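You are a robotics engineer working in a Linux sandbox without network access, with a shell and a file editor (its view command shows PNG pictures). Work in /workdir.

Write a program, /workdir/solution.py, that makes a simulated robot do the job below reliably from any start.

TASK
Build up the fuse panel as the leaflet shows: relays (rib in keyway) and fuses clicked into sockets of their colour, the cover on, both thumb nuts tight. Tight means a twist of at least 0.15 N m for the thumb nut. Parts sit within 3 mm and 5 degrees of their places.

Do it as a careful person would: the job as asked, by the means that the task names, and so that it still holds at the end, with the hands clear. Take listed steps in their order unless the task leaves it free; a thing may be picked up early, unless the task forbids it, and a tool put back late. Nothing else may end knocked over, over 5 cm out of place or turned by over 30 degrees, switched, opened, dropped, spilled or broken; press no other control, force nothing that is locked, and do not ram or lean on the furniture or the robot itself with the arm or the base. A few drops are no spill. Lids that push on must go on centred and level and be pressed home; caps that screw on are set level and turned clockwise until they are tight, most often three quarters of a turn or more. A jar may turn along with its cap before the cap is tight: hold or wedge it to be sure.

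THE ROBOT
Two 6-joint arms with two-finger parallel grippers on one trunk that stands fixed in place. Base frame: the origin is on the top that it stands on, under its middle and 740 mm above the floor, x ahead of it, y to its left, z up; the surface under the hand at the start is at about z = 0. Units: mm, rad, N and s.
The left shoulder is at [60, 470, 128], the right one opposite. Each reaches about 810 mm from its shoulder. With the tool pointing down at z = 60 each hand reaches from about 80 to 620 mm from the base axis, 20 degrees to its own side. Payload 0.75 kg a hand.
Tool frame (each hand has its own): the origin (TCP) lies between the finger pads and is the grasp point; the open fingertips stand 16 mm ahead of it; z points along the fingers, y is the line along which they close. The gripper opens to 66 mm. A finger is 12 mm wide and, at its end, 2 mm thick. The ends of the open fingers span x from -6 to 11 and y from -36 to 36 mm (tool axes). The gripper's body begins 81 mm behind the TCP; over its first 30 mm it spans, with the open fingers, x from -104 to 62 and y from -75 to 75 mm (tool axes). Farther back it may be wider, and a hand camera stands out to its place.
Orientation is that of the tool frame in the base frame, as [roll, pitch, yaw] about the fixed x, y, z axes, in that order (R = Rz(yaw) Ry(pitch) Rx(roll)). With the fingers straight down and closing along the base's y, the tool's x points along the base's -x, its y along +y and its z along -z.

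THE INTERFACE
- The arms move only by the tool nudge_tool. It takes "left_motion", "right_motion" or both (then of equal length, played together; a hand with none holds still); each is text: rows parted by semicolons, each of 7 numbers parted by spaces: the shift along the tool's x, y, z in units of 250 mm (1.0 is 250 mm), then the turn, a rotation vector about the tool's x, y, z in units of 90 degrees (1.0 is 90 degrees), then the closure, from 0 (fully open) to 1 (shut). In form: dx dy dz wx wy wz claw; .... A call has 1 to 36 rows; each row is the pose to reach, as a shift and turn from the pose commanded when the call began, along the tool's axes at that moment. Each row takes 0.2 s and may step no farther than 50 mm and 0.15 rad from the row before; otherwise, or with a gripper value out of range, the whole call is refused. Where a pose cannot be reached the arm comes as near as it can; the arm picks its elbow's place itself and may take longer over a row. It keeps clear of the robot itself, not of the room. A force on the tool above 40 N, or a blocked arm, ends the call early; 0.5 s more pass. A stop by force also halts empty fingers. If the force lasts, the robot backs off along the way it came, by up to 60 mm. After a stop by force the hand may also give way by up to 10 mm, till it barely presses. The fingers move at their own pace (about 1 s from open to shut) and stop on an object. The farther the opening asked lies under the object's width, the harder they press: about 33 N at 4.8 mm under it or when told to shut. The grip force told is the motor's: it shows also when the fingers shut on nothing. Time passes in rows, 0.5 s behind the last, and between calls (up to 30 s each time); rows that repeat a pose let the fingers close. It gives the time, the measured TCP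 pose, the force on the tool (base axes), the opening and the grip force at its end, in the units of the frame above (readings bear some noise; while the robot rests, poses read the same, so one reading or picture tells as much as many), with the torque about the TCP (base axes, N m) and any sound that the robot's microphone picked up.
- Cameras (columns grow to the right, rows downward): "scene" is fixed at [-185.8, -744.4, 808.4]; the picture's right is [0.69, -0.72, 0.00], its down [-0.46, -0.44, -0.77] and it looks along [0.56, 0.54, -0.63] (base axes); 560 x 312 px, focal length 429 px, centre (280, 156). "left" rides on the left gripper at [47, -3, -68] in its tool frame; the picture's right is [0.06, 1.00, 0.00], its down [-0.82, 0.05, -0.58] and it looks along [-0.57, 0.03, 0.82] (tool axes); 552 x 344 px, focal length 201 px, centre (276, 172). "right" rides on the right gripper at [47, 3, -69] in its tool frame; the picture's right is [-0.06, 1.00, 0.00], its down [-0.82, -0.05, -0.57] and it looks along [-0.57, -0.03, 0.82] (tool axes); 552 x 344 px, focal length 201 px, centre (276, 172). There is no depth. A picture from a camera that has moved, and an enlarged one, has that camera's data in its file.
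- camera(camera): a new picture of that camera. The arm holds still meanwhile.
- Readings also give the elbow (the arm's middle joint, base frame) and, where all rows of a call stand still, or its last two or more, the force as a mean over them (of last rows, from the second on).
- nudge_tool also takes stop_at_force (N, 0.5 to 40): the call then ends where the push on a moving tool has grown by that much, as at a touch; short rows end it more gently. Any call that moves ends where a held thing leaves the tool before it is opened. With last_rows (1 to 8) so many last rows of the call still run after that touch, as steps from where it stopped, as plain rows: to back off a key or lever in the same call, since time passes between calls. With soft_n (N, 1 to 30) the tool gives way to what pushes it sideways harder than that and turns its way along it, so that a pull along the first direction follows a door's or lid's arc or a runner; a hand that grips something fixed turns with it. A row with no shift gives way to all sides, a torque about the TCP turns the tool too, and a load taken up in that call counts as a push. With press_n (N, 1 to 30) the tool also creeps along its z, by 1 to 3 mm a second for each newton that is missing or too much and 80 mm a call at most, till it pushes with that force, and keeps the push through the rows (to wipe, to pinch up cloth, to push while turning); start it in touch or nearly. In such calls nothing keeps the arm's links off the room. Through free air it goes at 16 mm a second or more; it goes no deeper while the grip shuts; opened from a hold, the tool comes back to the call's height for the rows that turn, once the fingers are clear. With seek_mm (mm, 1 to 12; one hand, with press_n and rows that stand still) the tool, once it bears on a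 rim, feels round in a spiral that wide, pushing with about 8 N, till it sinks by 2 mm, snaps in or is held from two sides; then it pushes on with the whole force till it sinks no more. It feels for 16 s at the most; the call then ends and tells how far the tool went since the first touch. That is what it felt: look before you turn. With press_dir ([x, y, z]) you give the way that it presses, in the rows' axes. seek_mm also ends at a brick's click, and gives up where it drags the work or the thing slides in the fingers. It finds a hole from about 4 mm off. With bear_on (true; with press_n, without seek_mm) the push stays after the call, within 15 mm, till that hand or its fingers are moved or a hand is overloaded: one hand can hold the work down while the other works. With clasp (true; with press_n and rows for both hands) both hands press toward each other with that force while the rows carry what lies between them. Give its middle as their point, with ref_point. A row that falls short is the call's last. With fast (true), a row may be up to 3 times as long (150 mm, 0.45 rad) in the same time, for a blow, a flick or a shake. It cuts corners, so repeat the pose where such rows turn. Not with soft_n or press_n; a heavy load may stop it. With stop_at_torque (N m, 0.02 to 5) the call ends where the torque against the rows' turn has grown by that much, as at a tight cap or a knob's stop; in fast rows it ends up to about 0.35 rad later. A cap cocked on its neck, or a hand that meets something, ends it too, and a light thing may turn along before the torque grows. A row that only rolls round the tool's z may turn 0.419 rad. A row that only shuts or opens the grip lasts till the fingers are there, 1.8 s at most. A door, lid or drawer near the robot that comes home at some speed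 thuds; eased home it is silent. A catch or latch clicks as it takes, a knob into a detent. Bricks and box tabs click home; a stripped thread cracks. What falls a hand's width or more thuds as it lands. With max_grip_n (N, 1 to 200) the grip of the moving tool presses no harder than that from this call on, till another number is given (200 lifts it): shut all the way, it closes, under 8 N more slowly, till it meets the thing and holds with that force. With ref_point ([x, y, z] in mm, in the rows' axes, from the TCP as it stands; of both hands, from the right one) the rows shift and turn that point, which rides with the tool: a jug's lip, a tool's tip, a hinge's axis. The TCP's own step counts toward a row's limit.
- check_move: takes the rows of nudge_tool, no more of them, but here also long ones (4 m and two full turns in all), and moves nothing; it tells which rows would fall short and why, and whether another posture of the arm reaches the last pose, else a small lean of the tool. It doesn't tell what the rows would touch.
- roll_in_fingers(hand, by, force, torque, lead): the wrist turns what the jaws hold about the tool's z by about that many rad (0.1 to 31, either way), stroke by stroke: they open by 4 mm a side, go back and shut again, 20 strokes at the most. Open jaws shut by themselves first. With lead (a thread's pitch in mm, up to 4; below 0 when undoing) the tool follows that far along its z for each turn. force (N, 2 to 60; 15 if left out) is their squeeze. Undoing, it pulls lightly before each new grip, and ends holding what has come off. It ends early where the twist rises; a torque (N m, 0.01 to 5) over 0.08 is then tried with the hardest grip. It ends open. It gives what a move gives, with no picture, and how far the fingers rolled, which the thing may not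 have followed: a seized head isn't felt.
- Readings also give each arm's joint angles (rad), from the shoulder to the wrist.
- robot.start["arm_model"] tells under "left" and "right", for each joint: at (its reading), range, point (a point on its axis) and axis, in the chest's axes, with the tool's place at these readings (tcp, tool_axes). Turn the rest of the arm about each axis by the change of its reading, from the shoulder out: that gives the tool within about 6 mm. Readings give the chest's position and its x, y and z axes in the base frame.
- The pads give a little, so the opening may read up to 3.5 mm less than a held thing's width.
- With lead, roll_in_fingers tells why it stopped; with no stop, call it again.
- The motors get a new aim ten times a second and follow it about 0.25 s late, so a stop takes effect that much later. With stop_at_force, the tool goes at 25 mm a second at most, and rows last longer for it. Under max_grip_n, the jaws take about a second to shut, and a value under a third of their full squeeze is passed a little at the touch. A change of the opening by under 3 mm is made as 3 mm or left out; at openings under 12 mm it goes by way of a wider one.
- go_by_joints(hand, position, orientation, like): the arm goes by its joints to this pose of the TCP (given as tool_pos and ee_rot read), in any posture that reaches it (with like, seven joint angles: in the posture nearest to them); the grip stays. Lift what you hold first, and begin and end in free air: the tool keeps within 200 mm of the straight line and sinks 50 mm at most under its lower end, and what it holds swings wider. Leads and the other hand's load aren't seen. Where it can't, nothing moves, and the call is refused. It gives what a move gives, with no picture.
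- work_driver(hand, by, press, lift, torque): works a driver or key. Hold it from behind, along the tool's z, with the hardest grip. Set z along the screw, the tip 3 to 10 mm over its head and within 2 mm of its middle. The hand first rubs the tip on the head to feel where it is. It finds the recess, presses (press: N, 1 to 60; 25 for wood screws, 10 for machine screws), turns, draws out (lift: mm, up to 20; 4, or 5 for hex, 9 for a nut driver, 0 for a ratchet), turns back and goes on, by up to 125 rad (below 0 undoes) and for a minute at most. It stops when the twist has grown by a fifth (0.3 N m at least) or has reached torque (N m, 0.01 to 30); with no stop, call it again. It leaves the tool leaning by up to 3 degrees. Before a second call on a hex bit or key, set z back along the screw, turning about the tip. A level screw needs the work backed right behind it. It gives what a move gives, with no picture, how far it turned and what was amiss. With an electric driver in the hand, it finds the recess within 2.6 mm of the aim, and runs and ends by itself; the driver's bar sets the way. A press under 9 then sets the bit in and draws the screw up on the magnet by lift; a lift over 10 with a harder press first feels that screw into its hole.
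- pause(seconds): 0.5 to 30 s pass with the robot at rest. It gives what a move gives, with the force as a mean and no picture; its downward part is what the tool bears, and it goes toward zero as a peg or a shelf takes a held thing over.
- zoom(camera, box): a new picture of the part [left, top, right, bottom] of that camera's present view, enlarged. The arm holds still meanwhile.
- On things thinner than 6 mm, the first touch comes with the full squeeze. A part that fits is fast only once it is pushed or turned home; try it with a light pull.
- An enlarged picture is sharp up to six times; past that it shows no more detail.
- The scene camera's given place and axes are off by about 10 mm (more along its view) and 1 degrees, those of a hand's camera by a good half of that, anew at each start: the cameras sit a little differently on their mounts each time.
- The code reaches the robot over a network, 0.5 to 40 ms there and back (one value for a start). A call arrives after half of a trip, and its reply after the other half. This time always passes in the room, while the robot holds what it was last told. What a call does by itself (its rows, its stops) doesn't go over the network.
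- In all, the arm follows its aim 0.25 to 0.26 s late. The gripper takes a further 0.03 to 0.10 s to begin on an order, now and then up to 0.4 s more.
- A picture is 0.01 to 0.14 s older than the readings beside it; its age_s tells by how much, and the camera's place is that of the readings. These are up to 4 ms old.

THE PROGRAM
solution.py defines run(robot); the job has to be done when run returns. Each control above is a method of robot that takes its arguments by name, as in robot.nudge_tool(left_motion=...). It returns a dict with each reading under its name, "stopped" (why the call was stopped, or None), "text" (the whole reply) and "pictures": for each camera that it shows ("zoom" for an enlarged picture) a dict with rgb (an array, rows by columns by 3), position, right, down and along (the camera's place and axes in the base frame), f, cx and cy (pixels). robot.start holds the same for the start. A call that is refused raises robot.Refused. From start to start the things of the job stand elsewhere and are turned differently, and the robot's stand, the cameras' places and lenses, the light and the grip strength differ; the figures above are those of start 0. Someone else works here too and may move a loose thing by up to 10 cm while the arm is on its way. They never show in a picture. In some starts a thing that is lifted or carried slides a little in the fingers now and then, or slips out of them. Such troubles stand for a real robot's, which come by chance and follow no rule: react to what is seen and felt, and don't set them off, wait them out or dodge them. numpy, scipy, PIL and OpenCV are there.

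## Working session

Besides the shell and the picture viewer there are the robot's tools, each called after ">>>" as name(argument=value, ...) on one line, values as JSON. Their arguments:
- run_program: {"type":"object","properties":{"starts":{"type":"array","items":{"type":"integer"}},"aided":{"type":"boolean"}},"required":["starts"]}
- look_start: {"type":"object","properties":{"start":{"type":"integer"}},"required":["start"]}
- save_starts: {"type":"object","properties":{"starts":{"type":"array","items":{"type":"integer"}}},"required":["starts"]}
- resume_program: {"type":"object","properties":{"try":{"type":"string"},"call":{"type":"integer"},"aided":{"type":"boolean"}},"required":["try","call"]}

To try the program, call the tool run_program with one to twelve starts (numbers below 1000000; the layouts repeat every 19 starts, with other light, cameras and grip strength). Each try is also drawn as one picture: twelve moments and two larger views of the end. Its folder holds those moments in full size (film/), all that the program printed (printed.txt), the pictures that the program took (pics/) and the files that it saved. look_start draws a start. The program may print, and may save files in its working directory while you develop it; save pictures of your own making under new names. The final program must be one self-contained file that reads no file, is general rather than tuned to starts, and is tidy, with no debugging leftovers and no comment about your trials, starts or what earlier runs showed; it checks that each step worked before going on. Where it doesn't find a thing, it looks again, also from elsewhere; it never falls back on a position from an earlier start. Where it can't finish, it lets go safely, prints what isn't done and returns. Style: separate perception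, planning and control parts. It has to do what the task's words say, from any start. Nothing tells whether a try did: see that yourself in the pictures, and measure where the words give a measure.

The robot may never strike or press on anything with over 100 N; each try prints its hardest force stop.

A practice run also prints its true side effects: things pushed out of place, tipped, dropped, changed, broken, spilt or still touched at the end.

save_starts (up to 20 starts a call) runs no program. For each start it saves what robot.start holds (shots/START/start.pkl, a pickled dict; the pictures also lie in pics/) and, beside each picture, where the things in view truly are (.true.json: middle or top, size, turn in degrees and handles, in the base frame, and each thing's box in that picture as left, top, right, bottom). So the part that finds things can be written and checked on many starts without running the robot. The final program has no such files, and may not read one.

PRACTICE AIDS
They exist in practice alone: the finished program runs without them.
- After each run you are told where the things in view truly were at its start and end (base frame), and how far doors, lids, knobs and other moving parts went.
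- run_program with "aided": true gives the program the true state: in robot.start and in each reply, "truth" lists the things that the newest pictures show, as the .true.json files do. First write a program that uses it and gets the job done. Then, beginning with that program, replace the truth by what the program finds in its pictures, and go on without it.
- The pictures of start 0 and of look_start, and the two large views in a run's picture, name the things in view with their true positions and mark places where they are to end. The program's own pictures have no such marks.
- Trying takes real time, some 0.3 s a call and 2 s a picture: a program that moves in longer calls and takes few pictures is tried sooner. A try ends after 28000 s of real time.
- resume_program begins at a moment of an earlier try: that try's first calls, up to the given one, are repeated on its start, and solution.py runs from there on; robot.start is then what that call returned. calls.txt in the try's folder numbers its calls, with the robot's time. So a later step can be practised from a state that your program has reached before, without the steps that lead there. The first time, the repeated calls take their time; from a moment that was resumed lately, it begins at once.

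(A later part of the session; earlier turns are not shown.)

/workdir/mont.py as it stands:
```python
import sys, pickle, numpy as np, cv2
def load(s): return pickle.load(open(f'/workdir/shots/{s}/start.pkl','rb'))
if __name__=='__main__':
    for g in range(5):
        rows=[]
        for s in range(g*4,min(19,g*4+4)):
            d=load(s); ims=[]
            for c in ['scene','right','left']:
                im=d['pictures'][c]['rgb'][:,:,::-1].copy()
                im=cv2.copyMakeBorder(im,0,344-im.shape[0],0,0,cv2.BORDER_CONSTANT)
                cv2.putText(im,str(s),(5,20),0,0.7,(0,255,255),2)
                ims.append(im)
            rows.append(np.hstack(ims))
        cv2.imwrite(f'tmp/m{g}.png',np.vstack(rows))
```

View /workdir/tmp/m0.png

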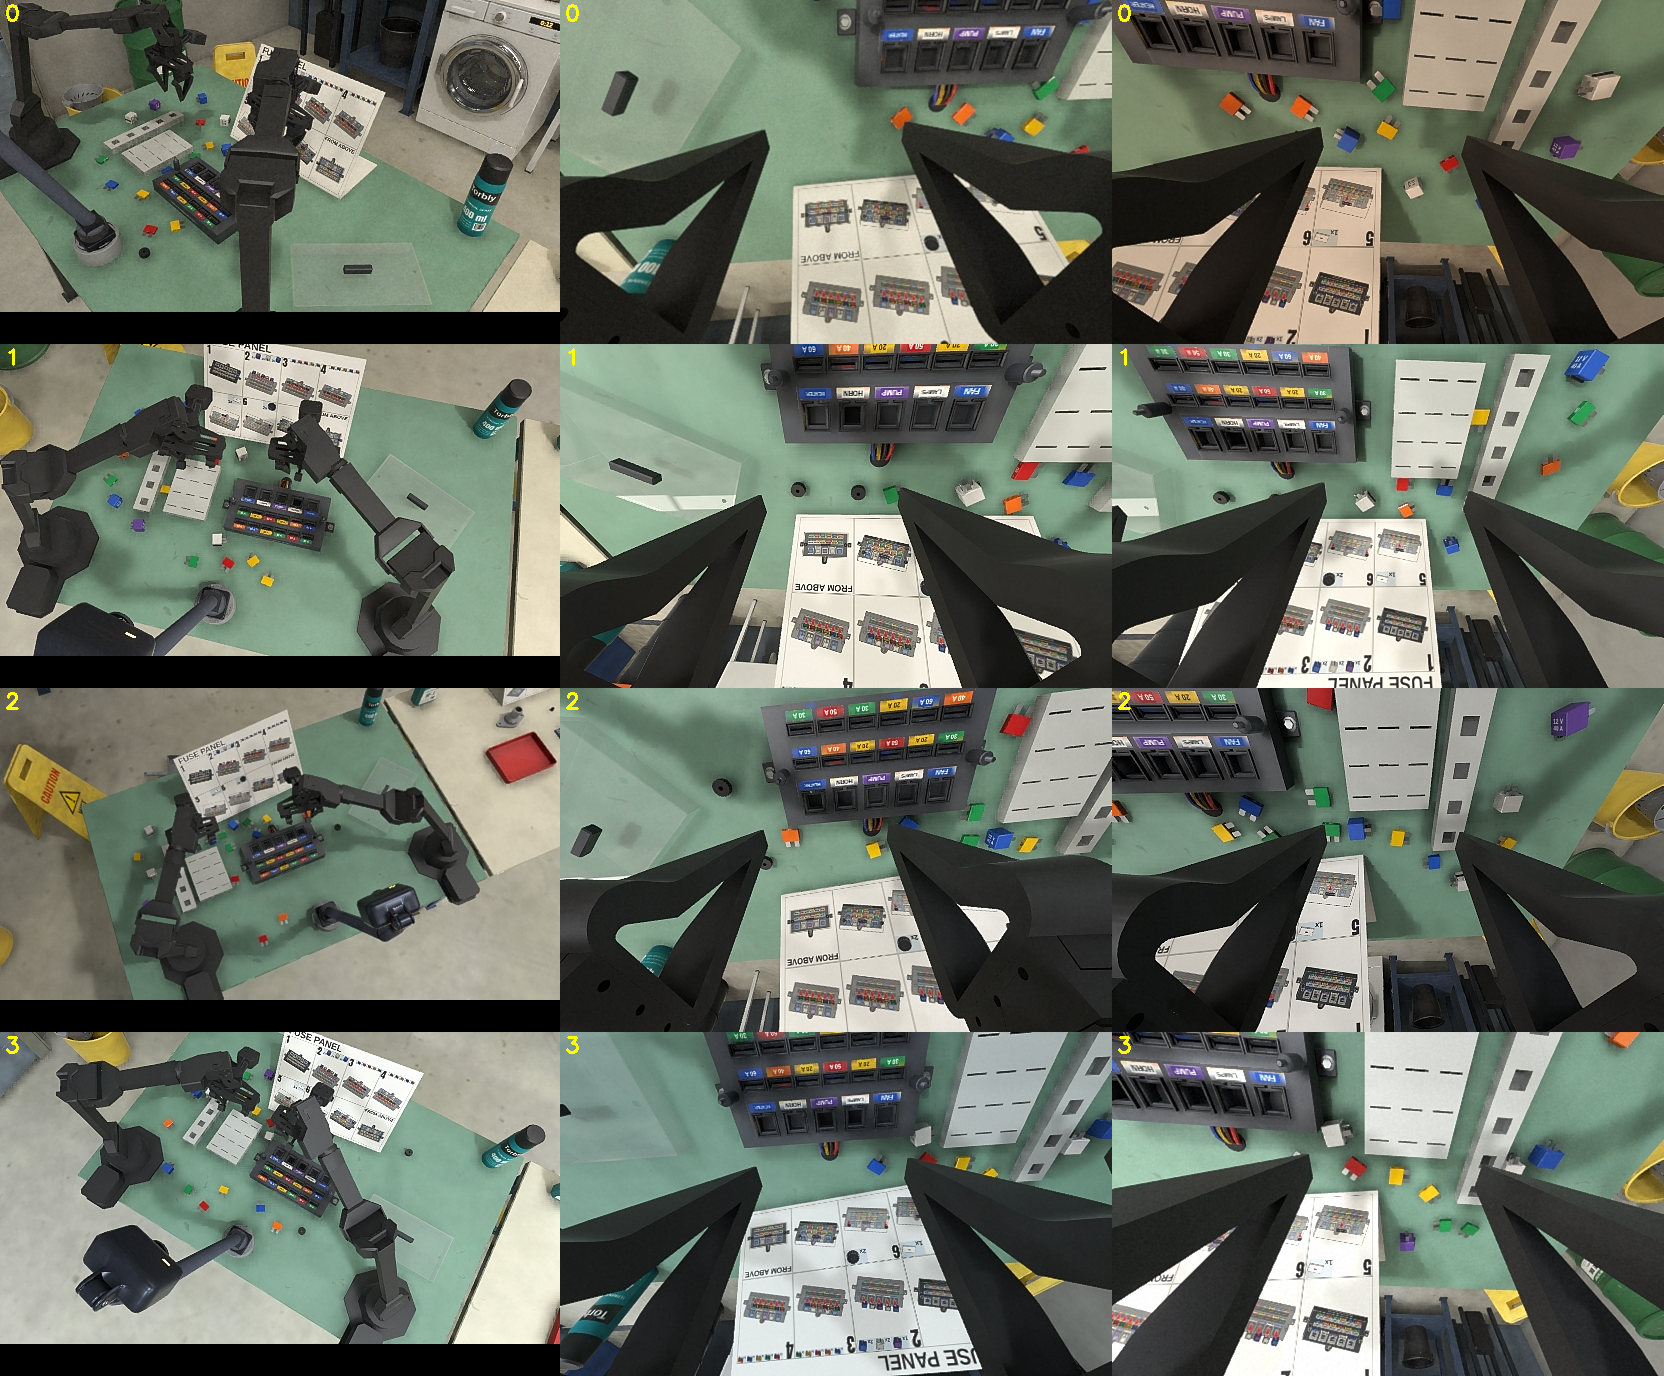

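View /workdir/tmp/m1.png

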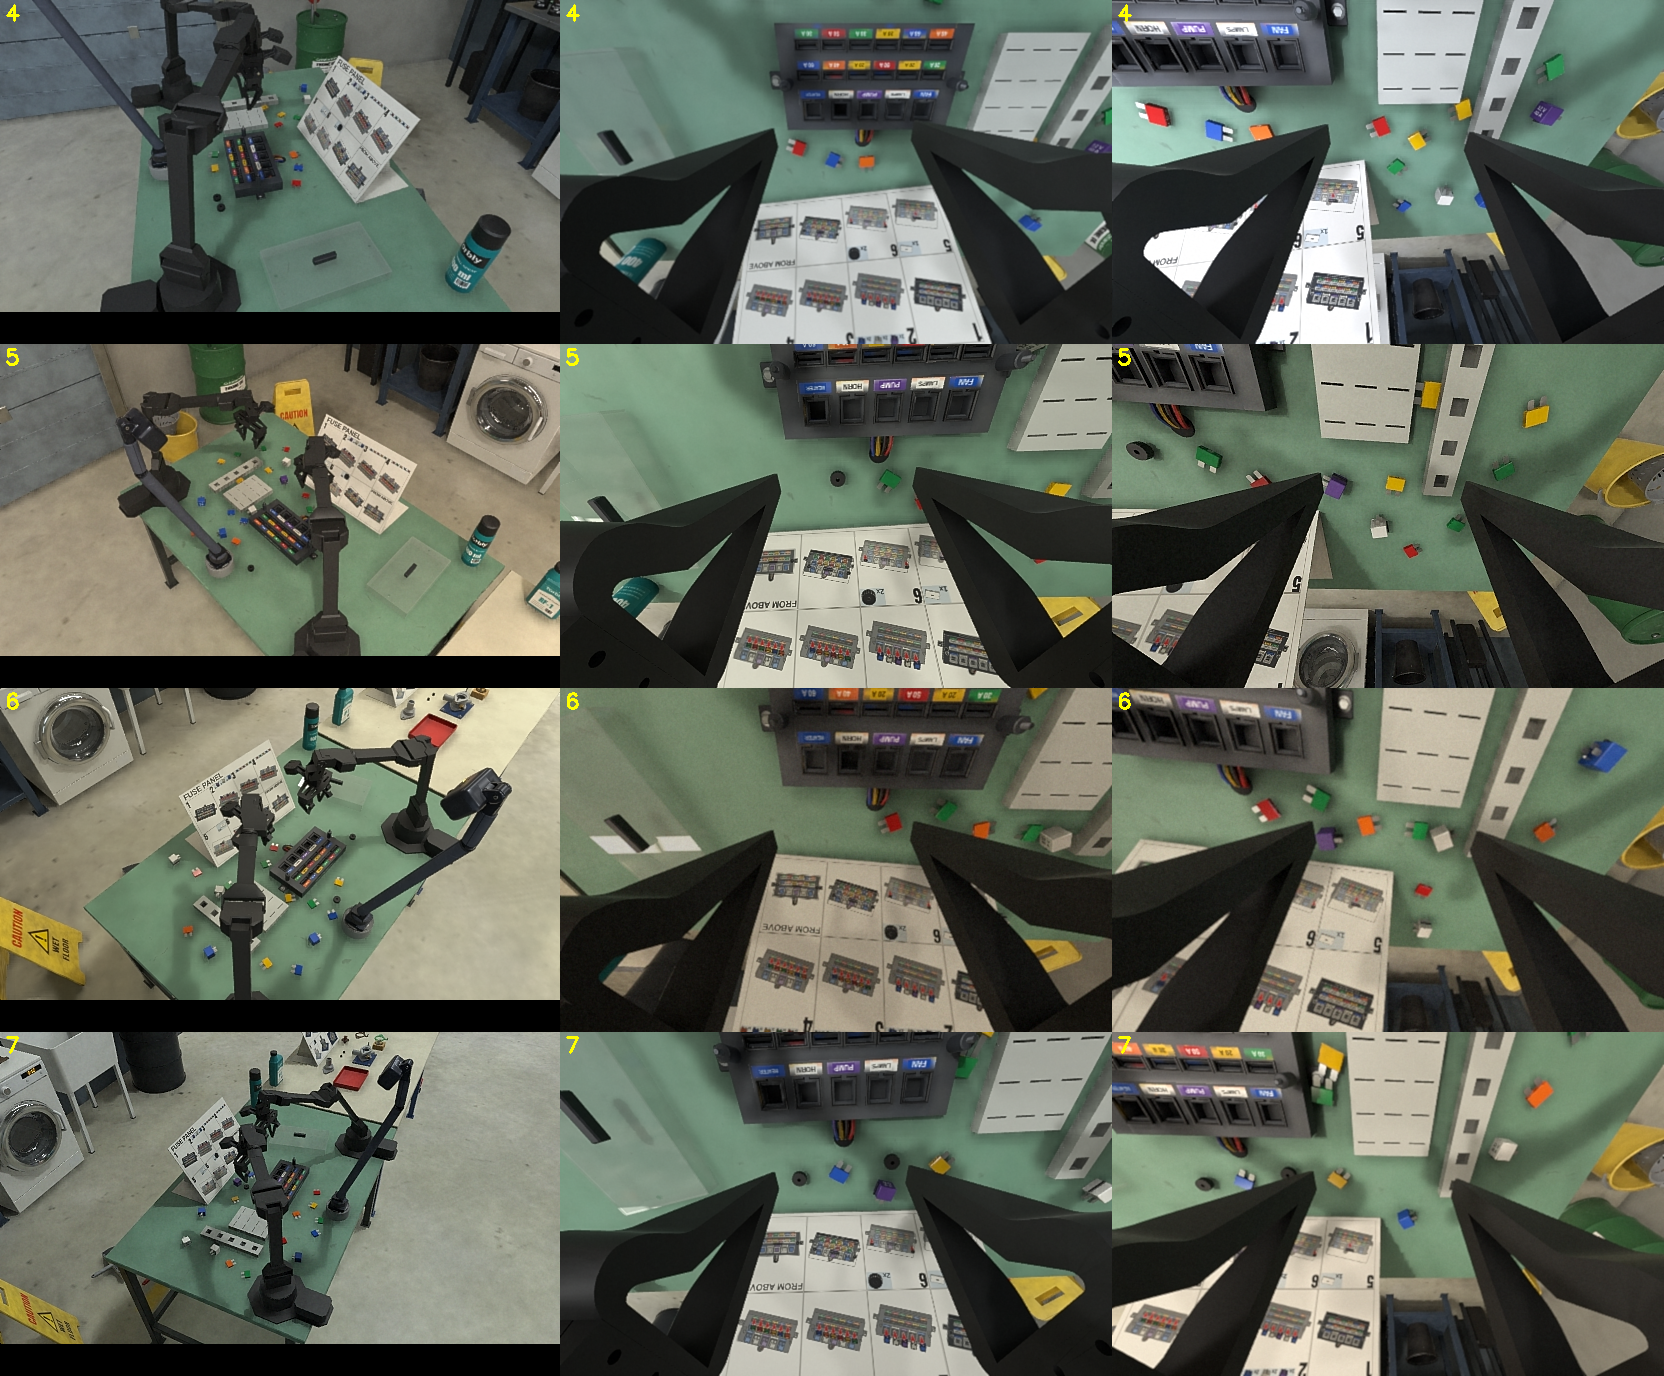

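View /workdir/tmp/m2.png

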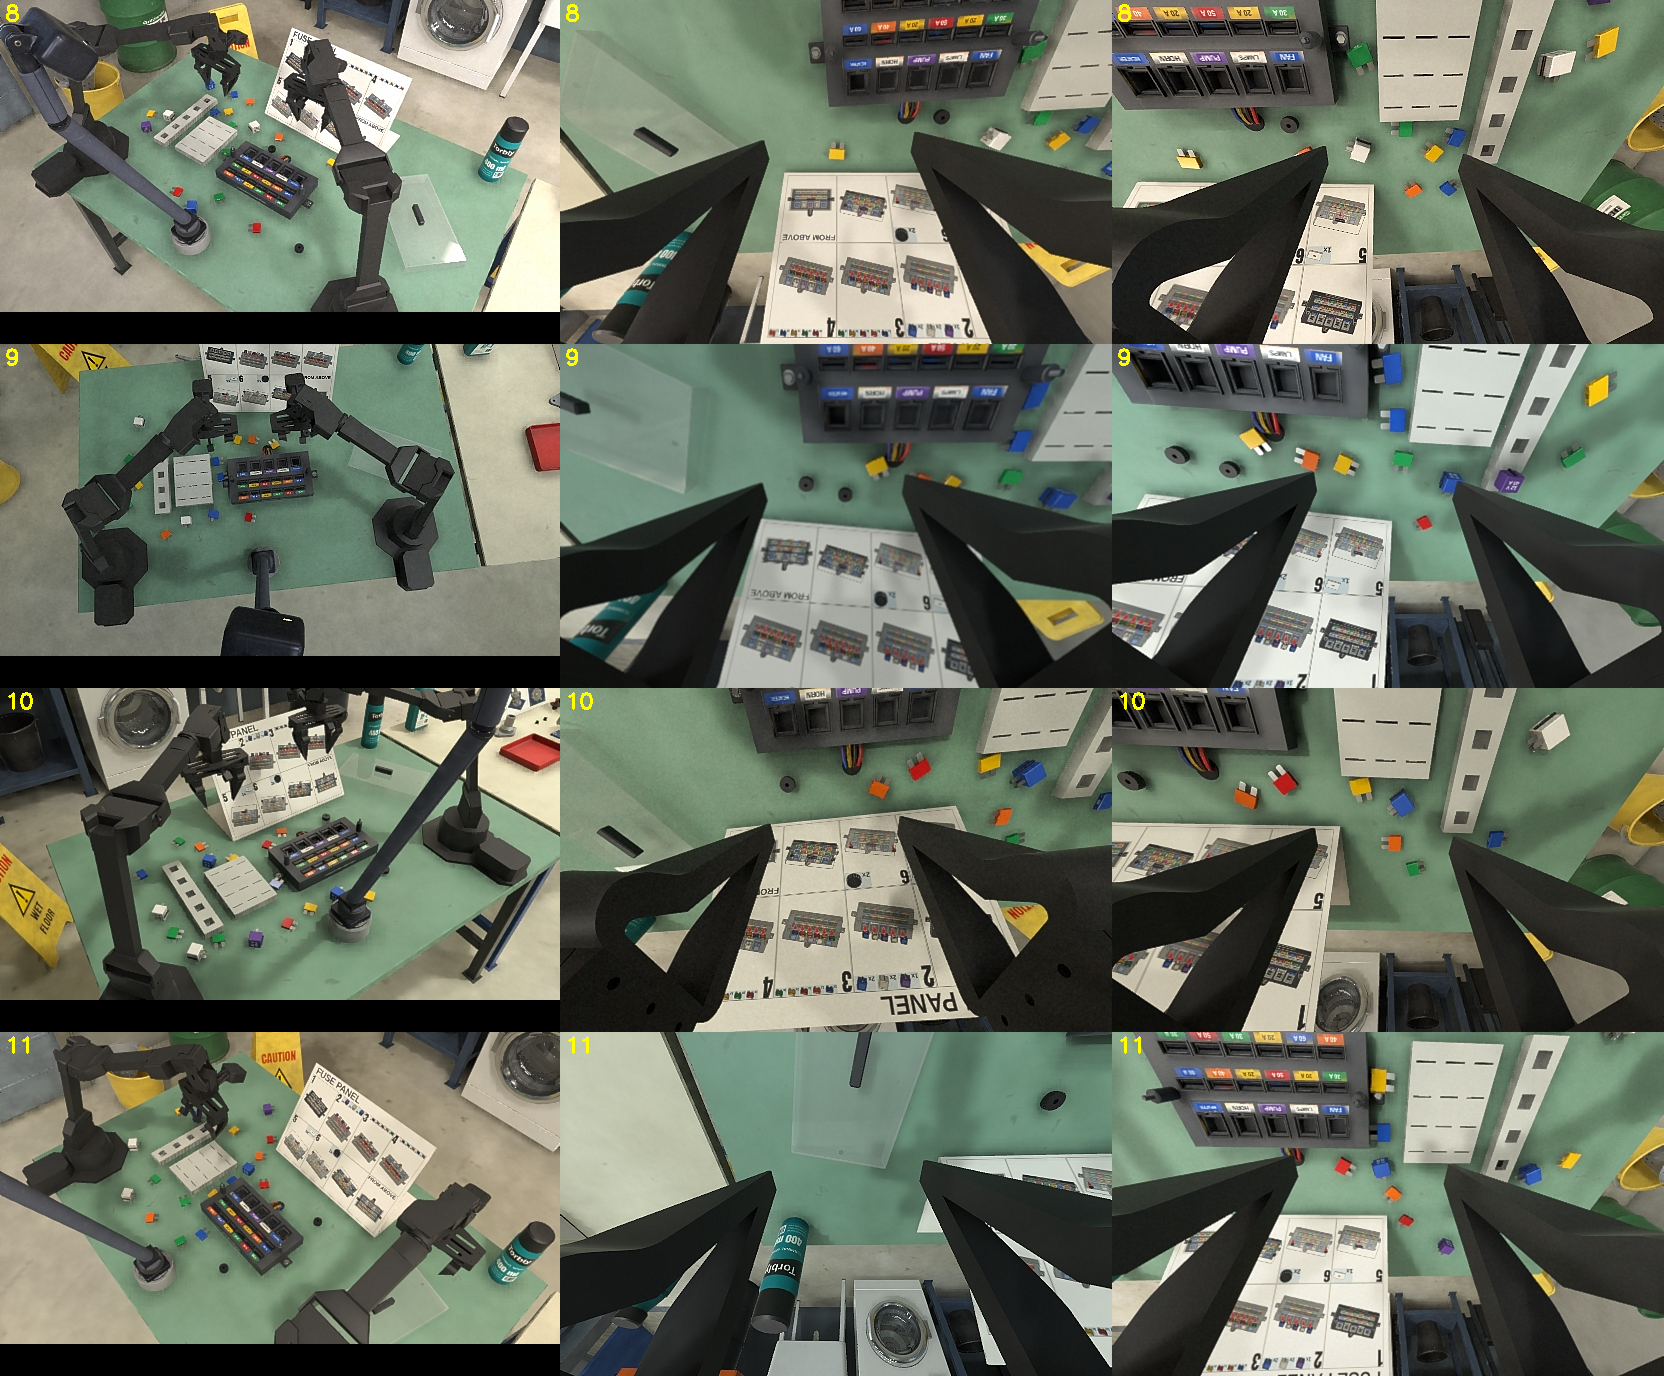

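View /workdir/tmp/m3.png

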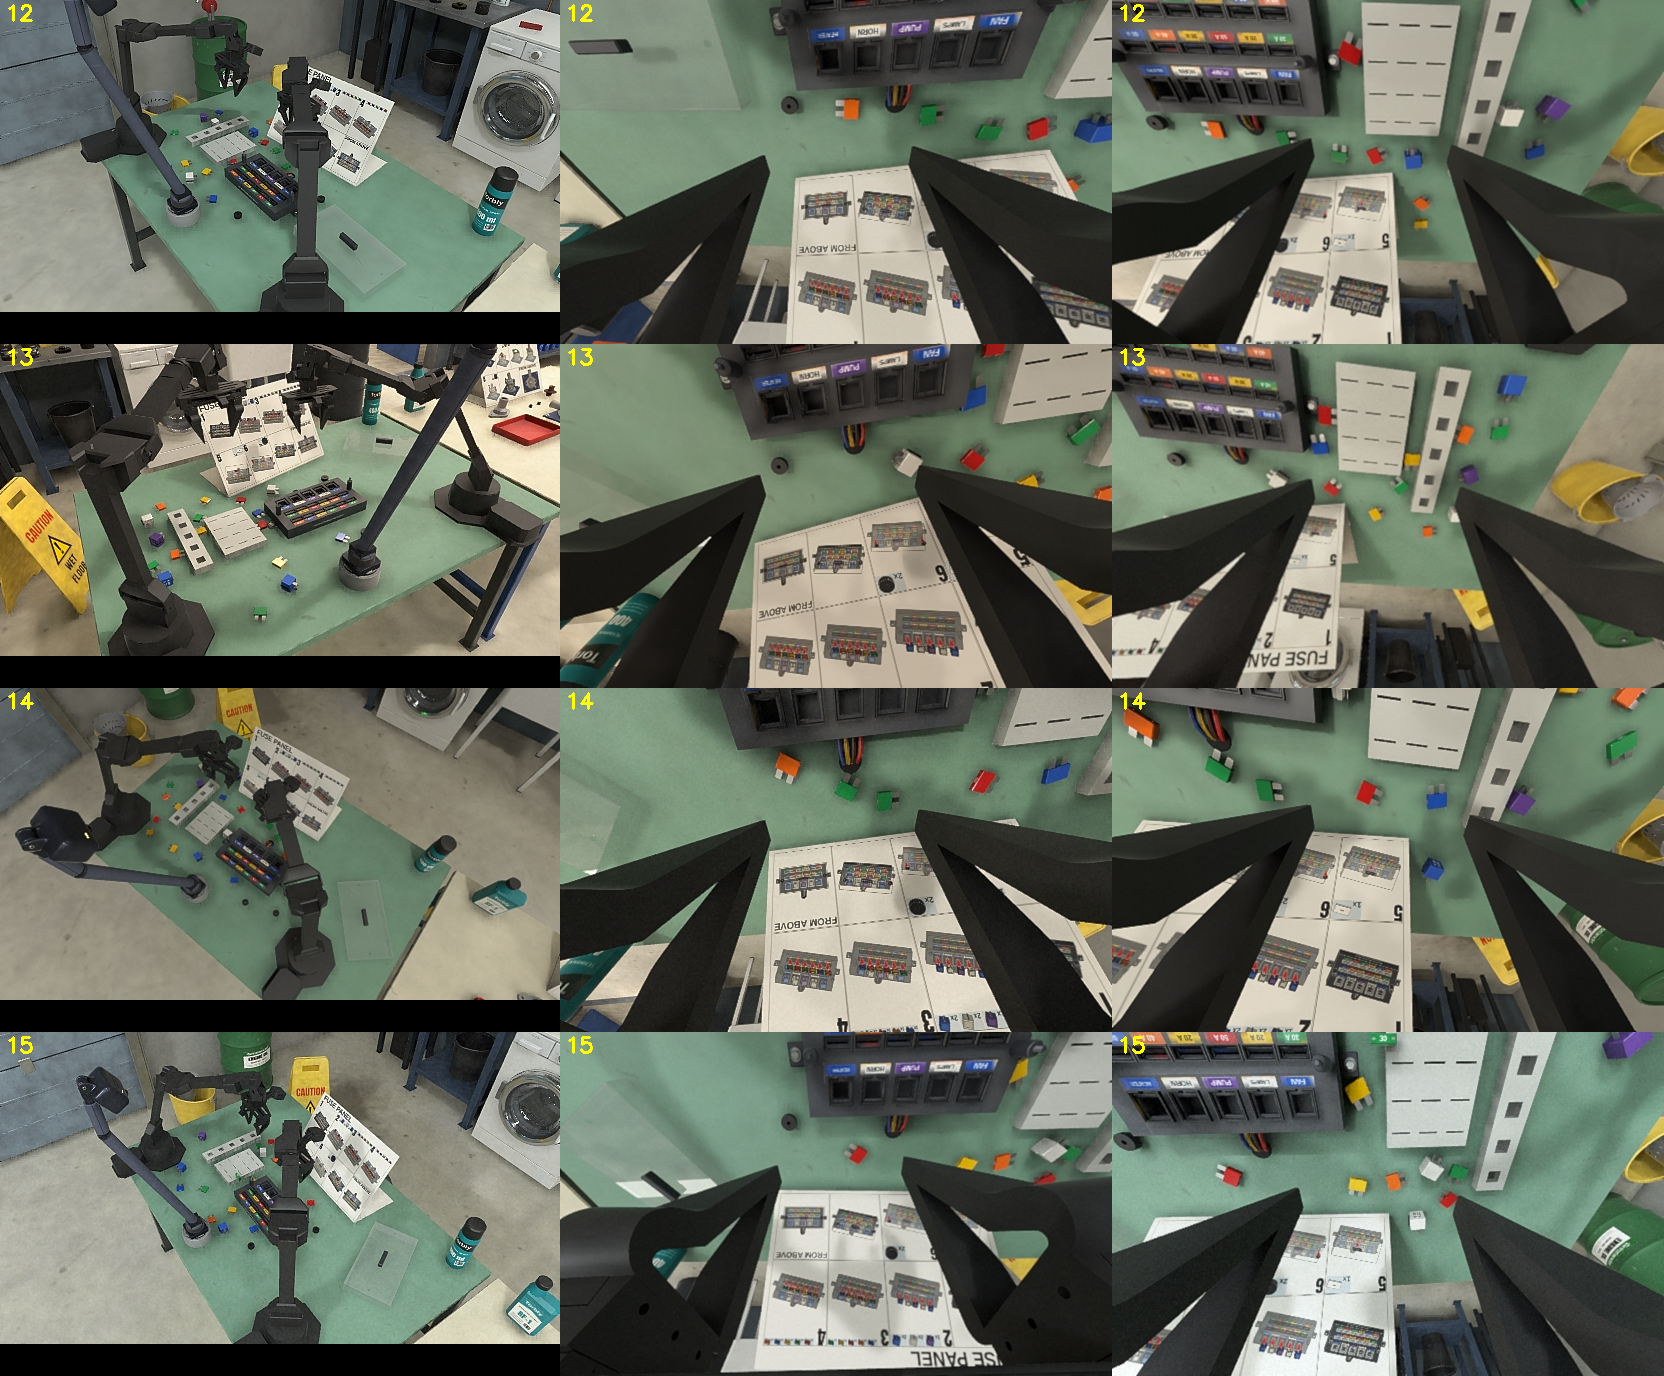

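View /workdir/tmp/m4.png

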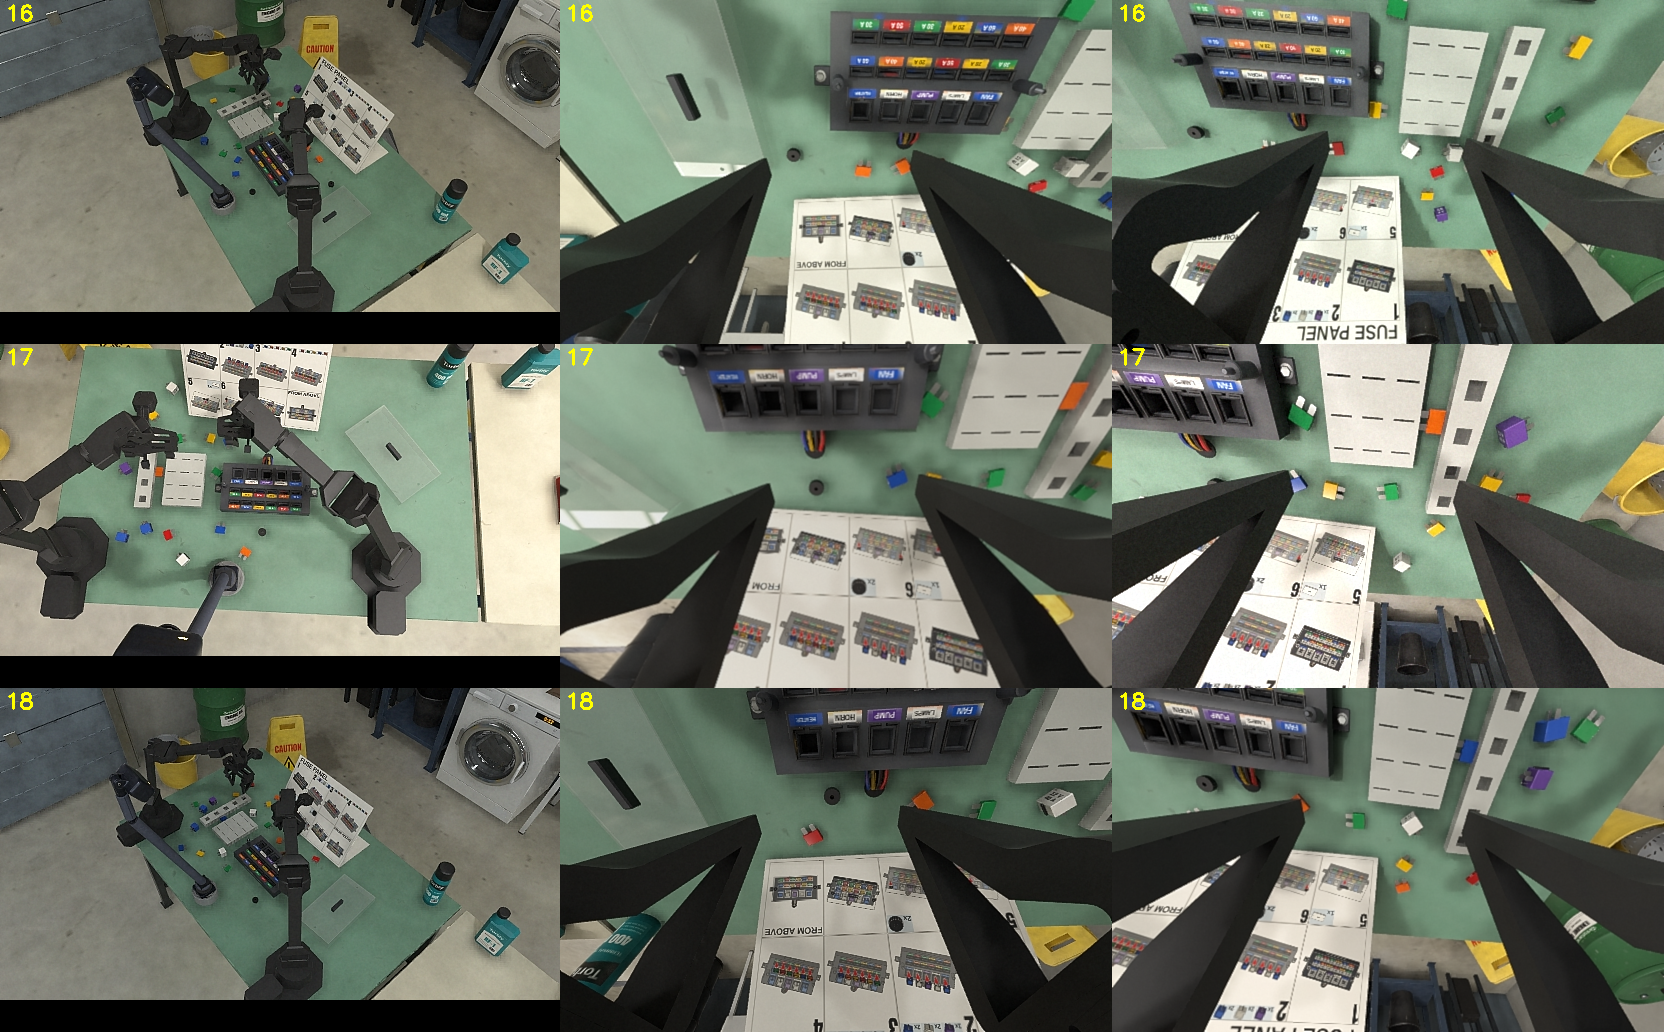

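```bash
cd /workdir; python3 - <<'E'
import json
for s in range(19):
    T={}
    for c in ['scene','left','right']:
        d=json.load(open(f'shots/{s}/pics/000_{c}.true.json'))
        for t in d['things']:
            T[(t['name'],tuple(t['centre']))]=t
    print(s,len(T),' | '.join(f"{t['name'].replace(' blade fuse','F').replace(' relay','R')} {int(t['centre'][0])},{int(t['centre'][1])},{int(t['centre'][2])} y{int(t['yaw'])}"+(f" T{t['tilt']}" if t['tilt']!=90 else '') for t in T.values()))
E
```

```text
0 16 panel cover 345,-480,29 y135 T0 | blueR 440,61,14 y-157 | whiteR 333,409,14 y-95 | purpleR 432,435,14 y84 | whiteR 546,190,14 y-4 | blueR 569,351,14 y121 | yellowF 421,130,5 y63 | redF 489,251,5 y-48 | yellowF 168,-71,5 y-118 | orangeF 402,-1,5 y-36 | blueF 124,177,5 y108 | orangeF 407,-103,5 y-48 | blueF 268,113,9 y-178 T106 | yellowF 162,84,5 y104 | greenF 162,301,5 y10 | redF 108,-37,5 y121
1 16 panel cover 386,-464,29 y64 T0 | blueR 546,242,14 y168 | whiteR 167,38,14 y-95 | purpleR 157,273,14 y84 | whiteR 428,44,14 y-164 | blueR 213,362,14 y36 | greenF 272,401,5 y-25 | yellowF 96,-115,5 y-100 | redF 398,124,5 y-2 | yellowF 138,-60,5 y-41 | orangeF 457,135,5 y31 | blueF 405,203,5 y84 | orangeF 354,388,5 y117 | yellowF 285,231,5 y-89 | greenF 443,-69,5 y22 | redF 108,2,5 y71
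2 16 panel cover 337,-384,29 y127 T0 | blueR 418,277,14 y56 | whiteR 371,511,14 y162 | purpleR 270,561,14 y97 | whiteR 538,466,14 y-99 | blueR 442,173,14 y-104 | greenF 432,124,5 y120 | yellowF 459,537,5 y160 | redF 241,245,5 y75 | yellowF 420,59,5 y17 | orangeF 51,141,5 y82 | blueF 384,109,5 y-127 | orangeF 384,-92,5 y-92 | blueF 496,405,5 y-171 | yellowF 442,346,5 y-8 | greenF 428,227,5 y-96
3 16 panel cover 274,-434,29 y90 T0 | blueR 89,333,14 y-43 | whiteR 386,369,14 y172 | purpleR 558,230,14 y166 | whiteR 354,109,14 y82 | blueR 363,415,14 y137 | greenF 534,350,5 y-115 | yellowF 113,135,5 y100 | redF 413,126,5 y-127 | yellowF 454,259,5 y-44 | orangeF 101,-78,5 y97 | blueF 409,40,5 y54 | orangeF 219,429,5 y165 | blueF 134,2,5 y-58 | yellowF 420,201,5 y-2 | greenF 524,294,5 y-173
4 16 panel cover 374,-475,29 y4 T0 | blueR 593,381,14 y138 | purpleR 402,422,14 y56 | whiteR 575,284,14 y151 | greenF 508,181,5 y-43 | yellowF 397,275,5 y26 | redF 394,-180,5 y158 | yellowF 446,217,5 y33 | orangeF 433,-39,5 y-85 | blueF 612,194,5 y139 | blueF 425,-103,5 y-25 | yellowF 149,-39,5 y89 | greenF 158,35,5 y76 | redF 424,144,5 y-159 | greenF 338,396,5 y-146 | thumb nut 153,-219,8 y12 T0
5 16 panel cover 452,-484,29 y-176 T0 | blueR 87,109,14 y133 | whiteR 242,115,15 y166 T78 | purpleR 451,154,14 y-135 | whiteR 532,233,14 y173 | blueR 130,298,14 y17 | greenF 525,383,5 y67 | yellowF 329,440,5 y111 | redF 460,33,5 y120 | yellowF 320,283,5 y178 | orangeF 102,44,5 y112 | blueF 188,101,5 y122 | blueF 186,178,5 y143 | yellowF 455,254,5 y-98 | greenF 428,-32,5 y-121 | redF 601,307,5 y34
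6 16 panel cover 422,-480,29 y-164 T0 | blueR 296,376,14 y-143 | whiteR 431,207,14 y102 | purpleR 450,26,14 y79 | whiteR 651,211,14 y-115 | blueR 72,130,14 y-146 | greenF 427,161,5 y178 | yellowF 231,62,5 y138 | redF 558,196,5 y-107 | yellowF 140,-104,5 y-165 | orangeF 406,374,5 y51 | blueF 59,246,5 y-62 | orangeF 423,87,5 y18 | blueF 84,20,5 y-125 | yellowF 143,294,5 y-15 | greenF 158,27,5 y162
7 16 panel cover 331,-376,29 y-168 T0 | blueR 518,247,14 y101 | whiteR 494,399,14 y-54 | purpleR 476,16,14 y-37 | whiteR 368,396,14 y45 | blueR 62,293,14 y-21 | greenF 290,106,10 y78 T105 | yellowF 110,7,5 y-99 | redF 123,-77,5 y-153 | yellowF 429,114,5 y49 | orangeF 283,416,5 y145 | blueF 436,-56,5 y58 | orangeF 149,87,5 y45 | blueF 40,146,5 y141 | yellowF 258,119,5 y-112 T93 | greenF 207,439,5 y-56
8 16 panel cover 386,-476,29 y42 T0 | blueR 514,385,14 y47 | whiteR 425,108,14 y-133 | purpleR 220,406,14 y-149 | whiteR 311,385,14 y-26 | blueR 69,68,14 y89 | greenF 395,180,5 y-180 | yellowF 285,446,5 y-156 | redF 122,-120,5 y33 | yellowF 440,233,5 y144 | orangeF 523,204,5 y126 | blueF 522,282,5 y47 | orangeF 445,17,5 y-156 | blueF 413,268,5 y163 | yellowF 440,-177,5 y82 | greenF 299,124,6 y-69 T74
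9 16 panel cover 291,-469,29 y63 T0 | blueR 449,222,14 y-26 | whiteR 525,373,14 y-33 | purpleR 426,309,27 y-90 T0 | whiteR 156,237,14 y143 | blueR 168,148,14 y125 | greenF 417,140,5 y-96 | yellowF 299,395,5 y38 | redF 544,194,5 y-144 | yellowF 427,52,5 y-25 | orangeF 121,303,5 y120 | blueF 299,108,8 y-168 | orangeF 418,-9,5 y159 | blueF 355,120,5 y-177 | yellowF 396,-74,6 y-62 | greenF 390,414,5 y139
10 16 panel cover 409,-497,29 y27 T0 | blueR 82,-38,14 y-110 | whiteR 272,355,14 y-65 | purpleR 81,203,14 y-61 | whiteR 116,334,14 y-176 | blueR 368,177,14 y-88 | greenF 495,220,5 y20 | yellowF 44,-100,5 y-55 | redF 77,114,5 y123 | yellowF 352,121,5 y-75 | orangeF 365,-54,5 y63 | blueF 205,68,5 y-154 T92 | orangeF 441,169,5 y-178 | blueF 427,356,5 y6 | yellowF 86,49,5 y37 | greenF 126,276,5 y69
11 16 panel cover 359,-451,29 y-12 T0 | blueR 404,386,14 y-79 | whiteR 181,417,14 y45 | purpleR 608,263,14 y-45 | whiteR 69,254,14 y-71 | blueR 397,107,14 y-24 | greenF 98,31,5 y171 | yellowF 257,107,10 y-4 | redF 397,40,5 y-32 | yellowF 377,457,5 y171 | orangeF 81,152,5 y-128 | blueF 332,103,5 y-179 | orangeF 458,127,5 y-133 | blueF 160,17,5 y-85 | yellowF 463,265,5 y-170 | greenF 182,143,5 y-16
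12 16 panel cover 285,-404,29 y87 T0 | whiteR 100,128,14 y-49 | purpleR 334,433,14 y-41 | whiteR 338,373,14 y141 | blueR 422,228,14 y153 | greenF 399,4,5 y6 | yellowF 164,132,5 y-154 | redF 426,164,5 y26 | yellowF 132,221,5 y-104 | orangeF 534,262,5 y50 | blueF 404,446,5 y114 | orangeF 385,-121,5 y176 | blueF 102,11,5 y50 | yellowF 605,264,5 y-87 | greenF 194,424,5 y-37 | redF 259,128,7 y64 T86
13 16 panel cover 447,-463,29 y-134 T0 | blueR 216,420,14 y-36 | whiteR 411,21,14 y-145 | purpleR 366,399,14 y-78 | whiteR 455,408,14 y146 | blueR 48,166,14 y170 | greenF 14,262,5 y60 | yellowF 133,147,5 y-157 | redF 288,128,5 y-1 | yellowF 355,286,5 y-87 | orangeF 522,361,5 y11 | blueF 339,107,5 y101 | orangeF 292,369,5 y171 | blueF 127,-45,5 y124 | yellowF 481,229,5 y32 | greenF 407,268,5 y136
14 16 panel cover 293,-562,29 y41 T0 | blueR 501,219,14 y-55 | whiteR 255,58,15 y1 T75 | purpleR 358,322,14 y146 | blueR 108,84,14 y-56 | greenF 282,433,5 y-49 | yellowF 59,319,5 y133 | redF 122,343,5 y-171 | yellowF 69,198,5 y18 | orangeF 226,403,5 y-16 | blueF 114,-91,5 y118 | orangeF 330,-188,5 y-122 | blueF 371,200,5 y105 | yellowF 221,326,5 y3 | greenF 364,-105,5 y58 | redF 379,100,5 y-19
15 16 panel cover 456,-461,29 y26 T0 | blueR 87,-35,14 y-137 | whiteR 414,221,14 y130 | purpleR 248,447,14 y-152 | whiteR 530,200,14 y-15 | blueR 92,331,14 y162 | greenF 120,186,5 y33 | yellowF 309,109,5 y-65 | redF 421,-114,5 y146 | yellowF 452,92,5 y-105 | orangeF 442,162,5 y15 | blueF 47,244,5 y-23 | orangeF 76,39,5 y-16 | blueF 181,-96,5 y173 | yellowF 156,26,5 y133 | greenF 253,141,25 y90 T0
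16 16 panel cover 301,-284,29 y-175 T0 | blueR 78,324,14 y16 | whiteR 415,359,14 y-112 | purpleR 598,376,14 y1 | whiteR 417,276,14 y44 | blueR 504,513,14 y-47 | greenF 116,224,5 y-57 | yellowF 536,331,5 y92 | redF 477,345,5 y-63 | yellowF 343,204,5 y-3 | orangeF 434,52,5 y-145 | blueF 106,95,5 y153 | orangeF 437,-19,5 y85 | blueF 153,155,5 y-151 | yellowF 218,520,5 y169 | greenF 184,225,5 y80
17 16 panel cover 405,-484,29 y39 T0 | blueR 111,321,14 y-30 | whiteR 602,227,14 y37 | purpleR 319,346,14 y105 | whiteR 53,138,14 y29 | blueR 141,255,14 y-14 | greenF 320,61,5 y58 | yellowF 502,275,5 y140 | redF 124,185,5 y-154 | yellowF 438,91,5 y-14 | orangeF 76,-45,5 y62 | blueF 424,27,5 y116 | orangeF 317,232,5 y0 | blueF 150,32,5 y-95 | yellowF 396,347,5 y79 | greenF 453,350,5 y70
18 16 panel cover 349,-389,29 y5 T0 | blueR 243,392,14 y161 | whiteR 167,128,14 y149 | purpleR 311,402,14 y-107 | whiteR 417,228,14 y25 | blueR 152,324,14 y152 | greenF 142,54,5 y8 | yellowF 504,232,5 y60 | redF 455,-154,5 y113 | yellowF 101,190,5 y-66 | orangeF 409,22,5 y-140 | blueF 290,283,5 y178 | orangeF 564,234,5 y116 | blueF 55,265,5 y-118 | yellowF 431,384,5 y-41 | greenF 237,452,5 y72
```

>>> look_start(start=17)

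```text
time_s: 0.0
left_tool_pos: [303.7, 180.8, 243.1]
left_ee_rot: [3.129, -0.009, 3.138]
left_wrist_force: [0.8, -0.1, -0.3]
left_ft_torque: [0.01, 0.0, 0.04]
left_width: 66.0
left_grasp_force: 0.1
left_joint angles: [0.871, 0.075, 0.0, 1.429, 0.0, 1.653, 0.867]
left_elbow: [113.1, 407.1, 422.9]
right_tool_pos: [346.7, -65.8, 241.2]
right_ee_rot: [-3.128, -0.009, -3.136]
right_wrist_force: [0.0, 0.1, 0.5]
right_ft_torque: [-0.01, -0.02, -0.02]
right_width: 66.0
right_grasp_force: 0.1
right_joint angles: [0.953, 0.579, 0.0, 0.67, 0.0, 1.909, 0.948]
right_elbow: [184.0, -295.1, 346.0]
chest position: [-0.0, 0.1, 128.0]
chest axes: [[1.0, 0.0004, 0.0], [-0.0004, 1.0, 0.0], [0.0, 0.0, 1.0]]
pictures: runs/002_start17/pics/000_scene.png, runs/002_start17/pics/000_right.png, runs/002_start17/pics/000_left.png
```

View /workdir/runs/002_start17/pics/000_scene.png

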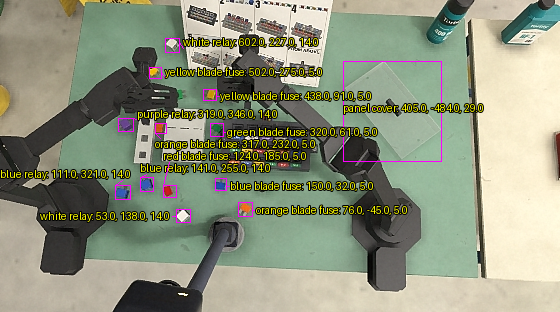

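```bash
cd /workdir; cat > solution.py <<'E'
import numpy as np, time, os, sys
from scipy.spatial.transform import Rotation as Rot

def pose(r,h):
    return np.array(r[h+'_tool_pos'],float), Rot.from_euler('xyz',r[h+'_ee_rot']).as_matrix()
def Rz(a): return Rot.from_euler('z',a,degrees=True).as_matrix()
def Ry(a): return Rot.from_euler('y',a,degrees=True).as_matrix()
DOWN=np.diag([-1.,1,-1])
class A:
    def __init__(s,robot): s.robot=robot; s.r=robot.start
    def move(s,h,p,R,claw=0,step=35,**kw):
        p0,R0=pose(s.r,h)
        d=R0.T@(np.array(p)-p0); w=Rot.from_matrix(R0.T@R).as_rotvec()
        n=int(max(1,np.ceil(np.linalg.norm(d)/step),np.ceil(np.linalg.norm(w)/0.13)))
        rows=[' '.join('%.5f'%v for v in [*(d*k/n/250),*(w*k/n/(np.pi/2)),claw]) for k in range(1,n+1)]
        t=time.time()
        s.r=s.robot.nudge_tool(**{h+'_motion':';'.join(rows)},**kw)
        p1,R1=pose(s.r,h)
        print('move',h,np.round(p,1),'got',p1,'roterr',np.round(np.degrees(Rot.from_matrix(R1@R.T).as_rotvec()),2),s.r['stopped'],s.r[h+'_wrist_force'],list(s.r['pictures'].keys()),'real %.2f'%(time.time()-t))
    def zoom(s,c,box):
        t=time.time()
        r=s.robot.zoom(camera=c,box=box)
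        z=r['pictures']['zoom']
        print('zoom',box,z['rgb'].shape,z['f'],z['cx'],z['cy'],z['along'],'real %.2f'%(time.time()-t)); return r
    def cam(s,c):
        t=time.time()
        r=s.robot.camera(camera=c); print('cam real %.2f'%(time.time()-t)); return r
def run(robot):
    print(os.getcwd(), os.path.exists('/workdir/mont.py'), os.cpu_count(), sys.version)
    a=A(robot)
    a.move('left',[280,330,260],DOWN)
    print(a.r['text'])
    a.move('right',[330,-60,240],DOWN@Ry(-20))
    print(a.cam('right')['text'])
    print(a.zoom('right',[176,150,376,344])['text'])
    a.zoom('right',[276,150,476,344])
    a.zoom('right',[76,150,276,344])
    a.move('right',[270,-30,170],DOWN@Ry(25))
    a.cam('right')
    a.zoom('right',[138,0,414,172])
    a.zoom('right',[0,0,552,344])
    a.zoom('right',[200,40,292,100])
    a.cam('scene')
    a.zoom('scene',[120,110,260,250])
E
```

```text
(no output)
```

>>> run_program(starts=[0])

```text
start 0: the program ran to its end; ended at 5 s after 13 calls; force stops 0; side effects: none; picture: runs/003_start0/film.png
truly, at the start (base frame, mm): panel cover middle [345.0, -480.0, 29.0], turned 135.0 degrees; blue relay middle [440.0, 61.0, 14.0], turned -157.0 degrees; white relay middle [333.0, 409.0, 14.0], turned -95.0 degrees; purple relay middle [432.0, 435.0, 14.0], turned 84.0 degrees; white relay middle [546.0, 190.0, 14.0], turned -4.0 degrees; blue relay middle [569.0, 351.0, 14.0], turned 121.0 degrees; yellow blade fuse middle [421.0, 130.0, 5.0], turned 63.0 degrees; red blade fuse middle [489.0, 251.0, 5.0], turned -48.0 degrees; yellow blade fuse middle [168.0, -71.0, 5.0], turned -118.0 degrees; orange blade fuse middle [402.0, -1.0, 5.0], turned -36.0 degrees; blue blade fuse middle [124.0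, 177.0, 5.0], turned 108.0 degrees; orange blade fuse middle [407.0, -103.0, 5.0], turned -48.0 degrees; blue blade fuse middle [268.0, 113.0, 9.0], turned -178.0 degrees; yellow blade fuse middle [162.0, 84.0, 5.0], turned 104.0 degrees; green blade fuse middle [162.0, 301.0, 5.0], turned 10.0 degrees; red blade fuse middle [108.0, -37.0, 5.0], turned 121.0 degrees
truly, at the end (base frame, mm): panel cover middle [345.0, -480.0, 29.0], turned 135.0 degrees; blue relay middle [440.0, 61.0, 14.0], turned -157.0 degrees; white relay middle [333.0, 409.0, 14.0], turned -95.0 degrees; purple relay middle [432.0, 435.0, 14.0], turned 84.0 degrees; white relay middle [546.0, 190.0, 14.0], turned -4.0 degrees; green blade fuse middle [462.0, -21.0, 5.0], turned -45.0 degrees; yellow blade fuse middle [421.0, 130.0, 5.0], turned 63.0 degrees; red blade fuse middle [489.0, 251.0, 5.0], turned -48.0 degrees; yellow blade fuse middle [168.0, -71.0, 5.0], turned -118.0 degrees; orange blade fuse middle [402.0, -1.0, 5.0], turned -36.0 degrees; blue blade fuse middle [124.0, 177.0, 5.0], turned 108.0 degrees; orange blade fuse middle [407.0, -103.0, 5.0], turned -48.0 degrees; blue blade fuse middle [268.0, 113.0, 9.0], turned -178.0 degrees; yellow blade fuse middle [162.0, 84.0, 5.0], turned 104.0 degrees; green blade fuse middle [162.0, 301.0, 5.0], turned 10.0 degrees; red blade fuse middle [108.0, -37.0, 5.0], turned 121.0 degrees
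/workdir/runs/003_start0 True 2 3.13.15 (main, Aug  5 2026, 12:25:43) [GCC 15.3.0]
move left [280 330 260] got [281.5 328.3 260.2] roterr [-0.32 -0.23  0.09] None [2.3, -1.6, 1.7] [] real 0.99
time_s: 1.9
left_tool_pos: [281.5, 328.3, 260.2]
left_ee_rot: [-3.136, 0.004, -3.14]
left_wrist_force: [2.3, -1.6, 1.7]
left_ft_torque: [-0.07, -0.06, -0.03]
left_width: 66.0
left_grasp_force: 0.1
left_joint angles: [0.567, -0.316, 0.0, 1.794, 0.003, 1.66, 0.567]
left_elbow: [29.1, 490.1, 432.1]
right_tool_pos: [349.9, -228.2, 243.0]
right_ee_rot: [-3.133, -0.009, -3.138]
right_wrist_force: [0.5, 1.0, 0.6]
right_ft_torque: [-0.02, 0.03, -0.03]
right_width: 66.0
right_grasp_force: 0.1
right_joint angles: [0.696, 0.072, 0.0, 1.433, -0.002, 1.651, 0.691]
right_elbow: [122.1, -418.1, 422.9]
left joints allow a turn about the tool's z of: [3.491, -2.443]
chest position: [-0.0, -0.1, 128.0]
chest axes: [[1.0, 0.0, 0.0], [0.0, 1.0, 0.0], [0.0, 0.0, 1.0]]
move right [330 -60 240] got [326.8 -63.4 239.9] roterr [-0.68  0.29  0.53] None [-2.0, -4.1, -1.5] [] real 0.76
cam real 0.44
taken
zoom [176, 150, 376, 344] (344, 552, 3) 356.0 276.0 39.0 [ 0.8172 -0.0332 -0.5754] real 0.31
1.77 times; it has an f, cx and cy of its own
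zoom [276, 150, 476, 344] (344, 552, 3) 356.0 98.7 39.0 [ 0.8173 -0.0332 -0.5752] real 0.21
zoom [76, 150, 276, 344] (344, 552, 3) 356.0 453.3 39.0 [ 0.8174 -0.0333 -0.575 ] real 0.23
move right [270 -30 170] got [274.2 -25.3 170.7] roterr [ 0.34 -1.22 -0.25] None [-4.3, -5.7, -2.9] [] real 1.21
cam real 0.43
zoom [138, 0, 414, 172] (344, 552, 3) 401.6 276.0 344.0 [ 0.1943 -0.0301 -0.9805] real 0.25
zoom [0, 0, 552, 344] (344, 552, 3) 200.8 276.0 172.0 [ 0.1938 -0.0298 -0.9806] real 0.27
zoom [200, 40, 292, 100] (344, 552, 3) 1151.1 448.0 756.8 [ 0.1935 -0.0295 -0.9807] real 0.26
cam real 0.27
zoom [120, 110, 260, 250] (312, 560, 3) 955.2 480.6 102.5 [ 0.5596  0.5356 -0.6325] real 0.25
```

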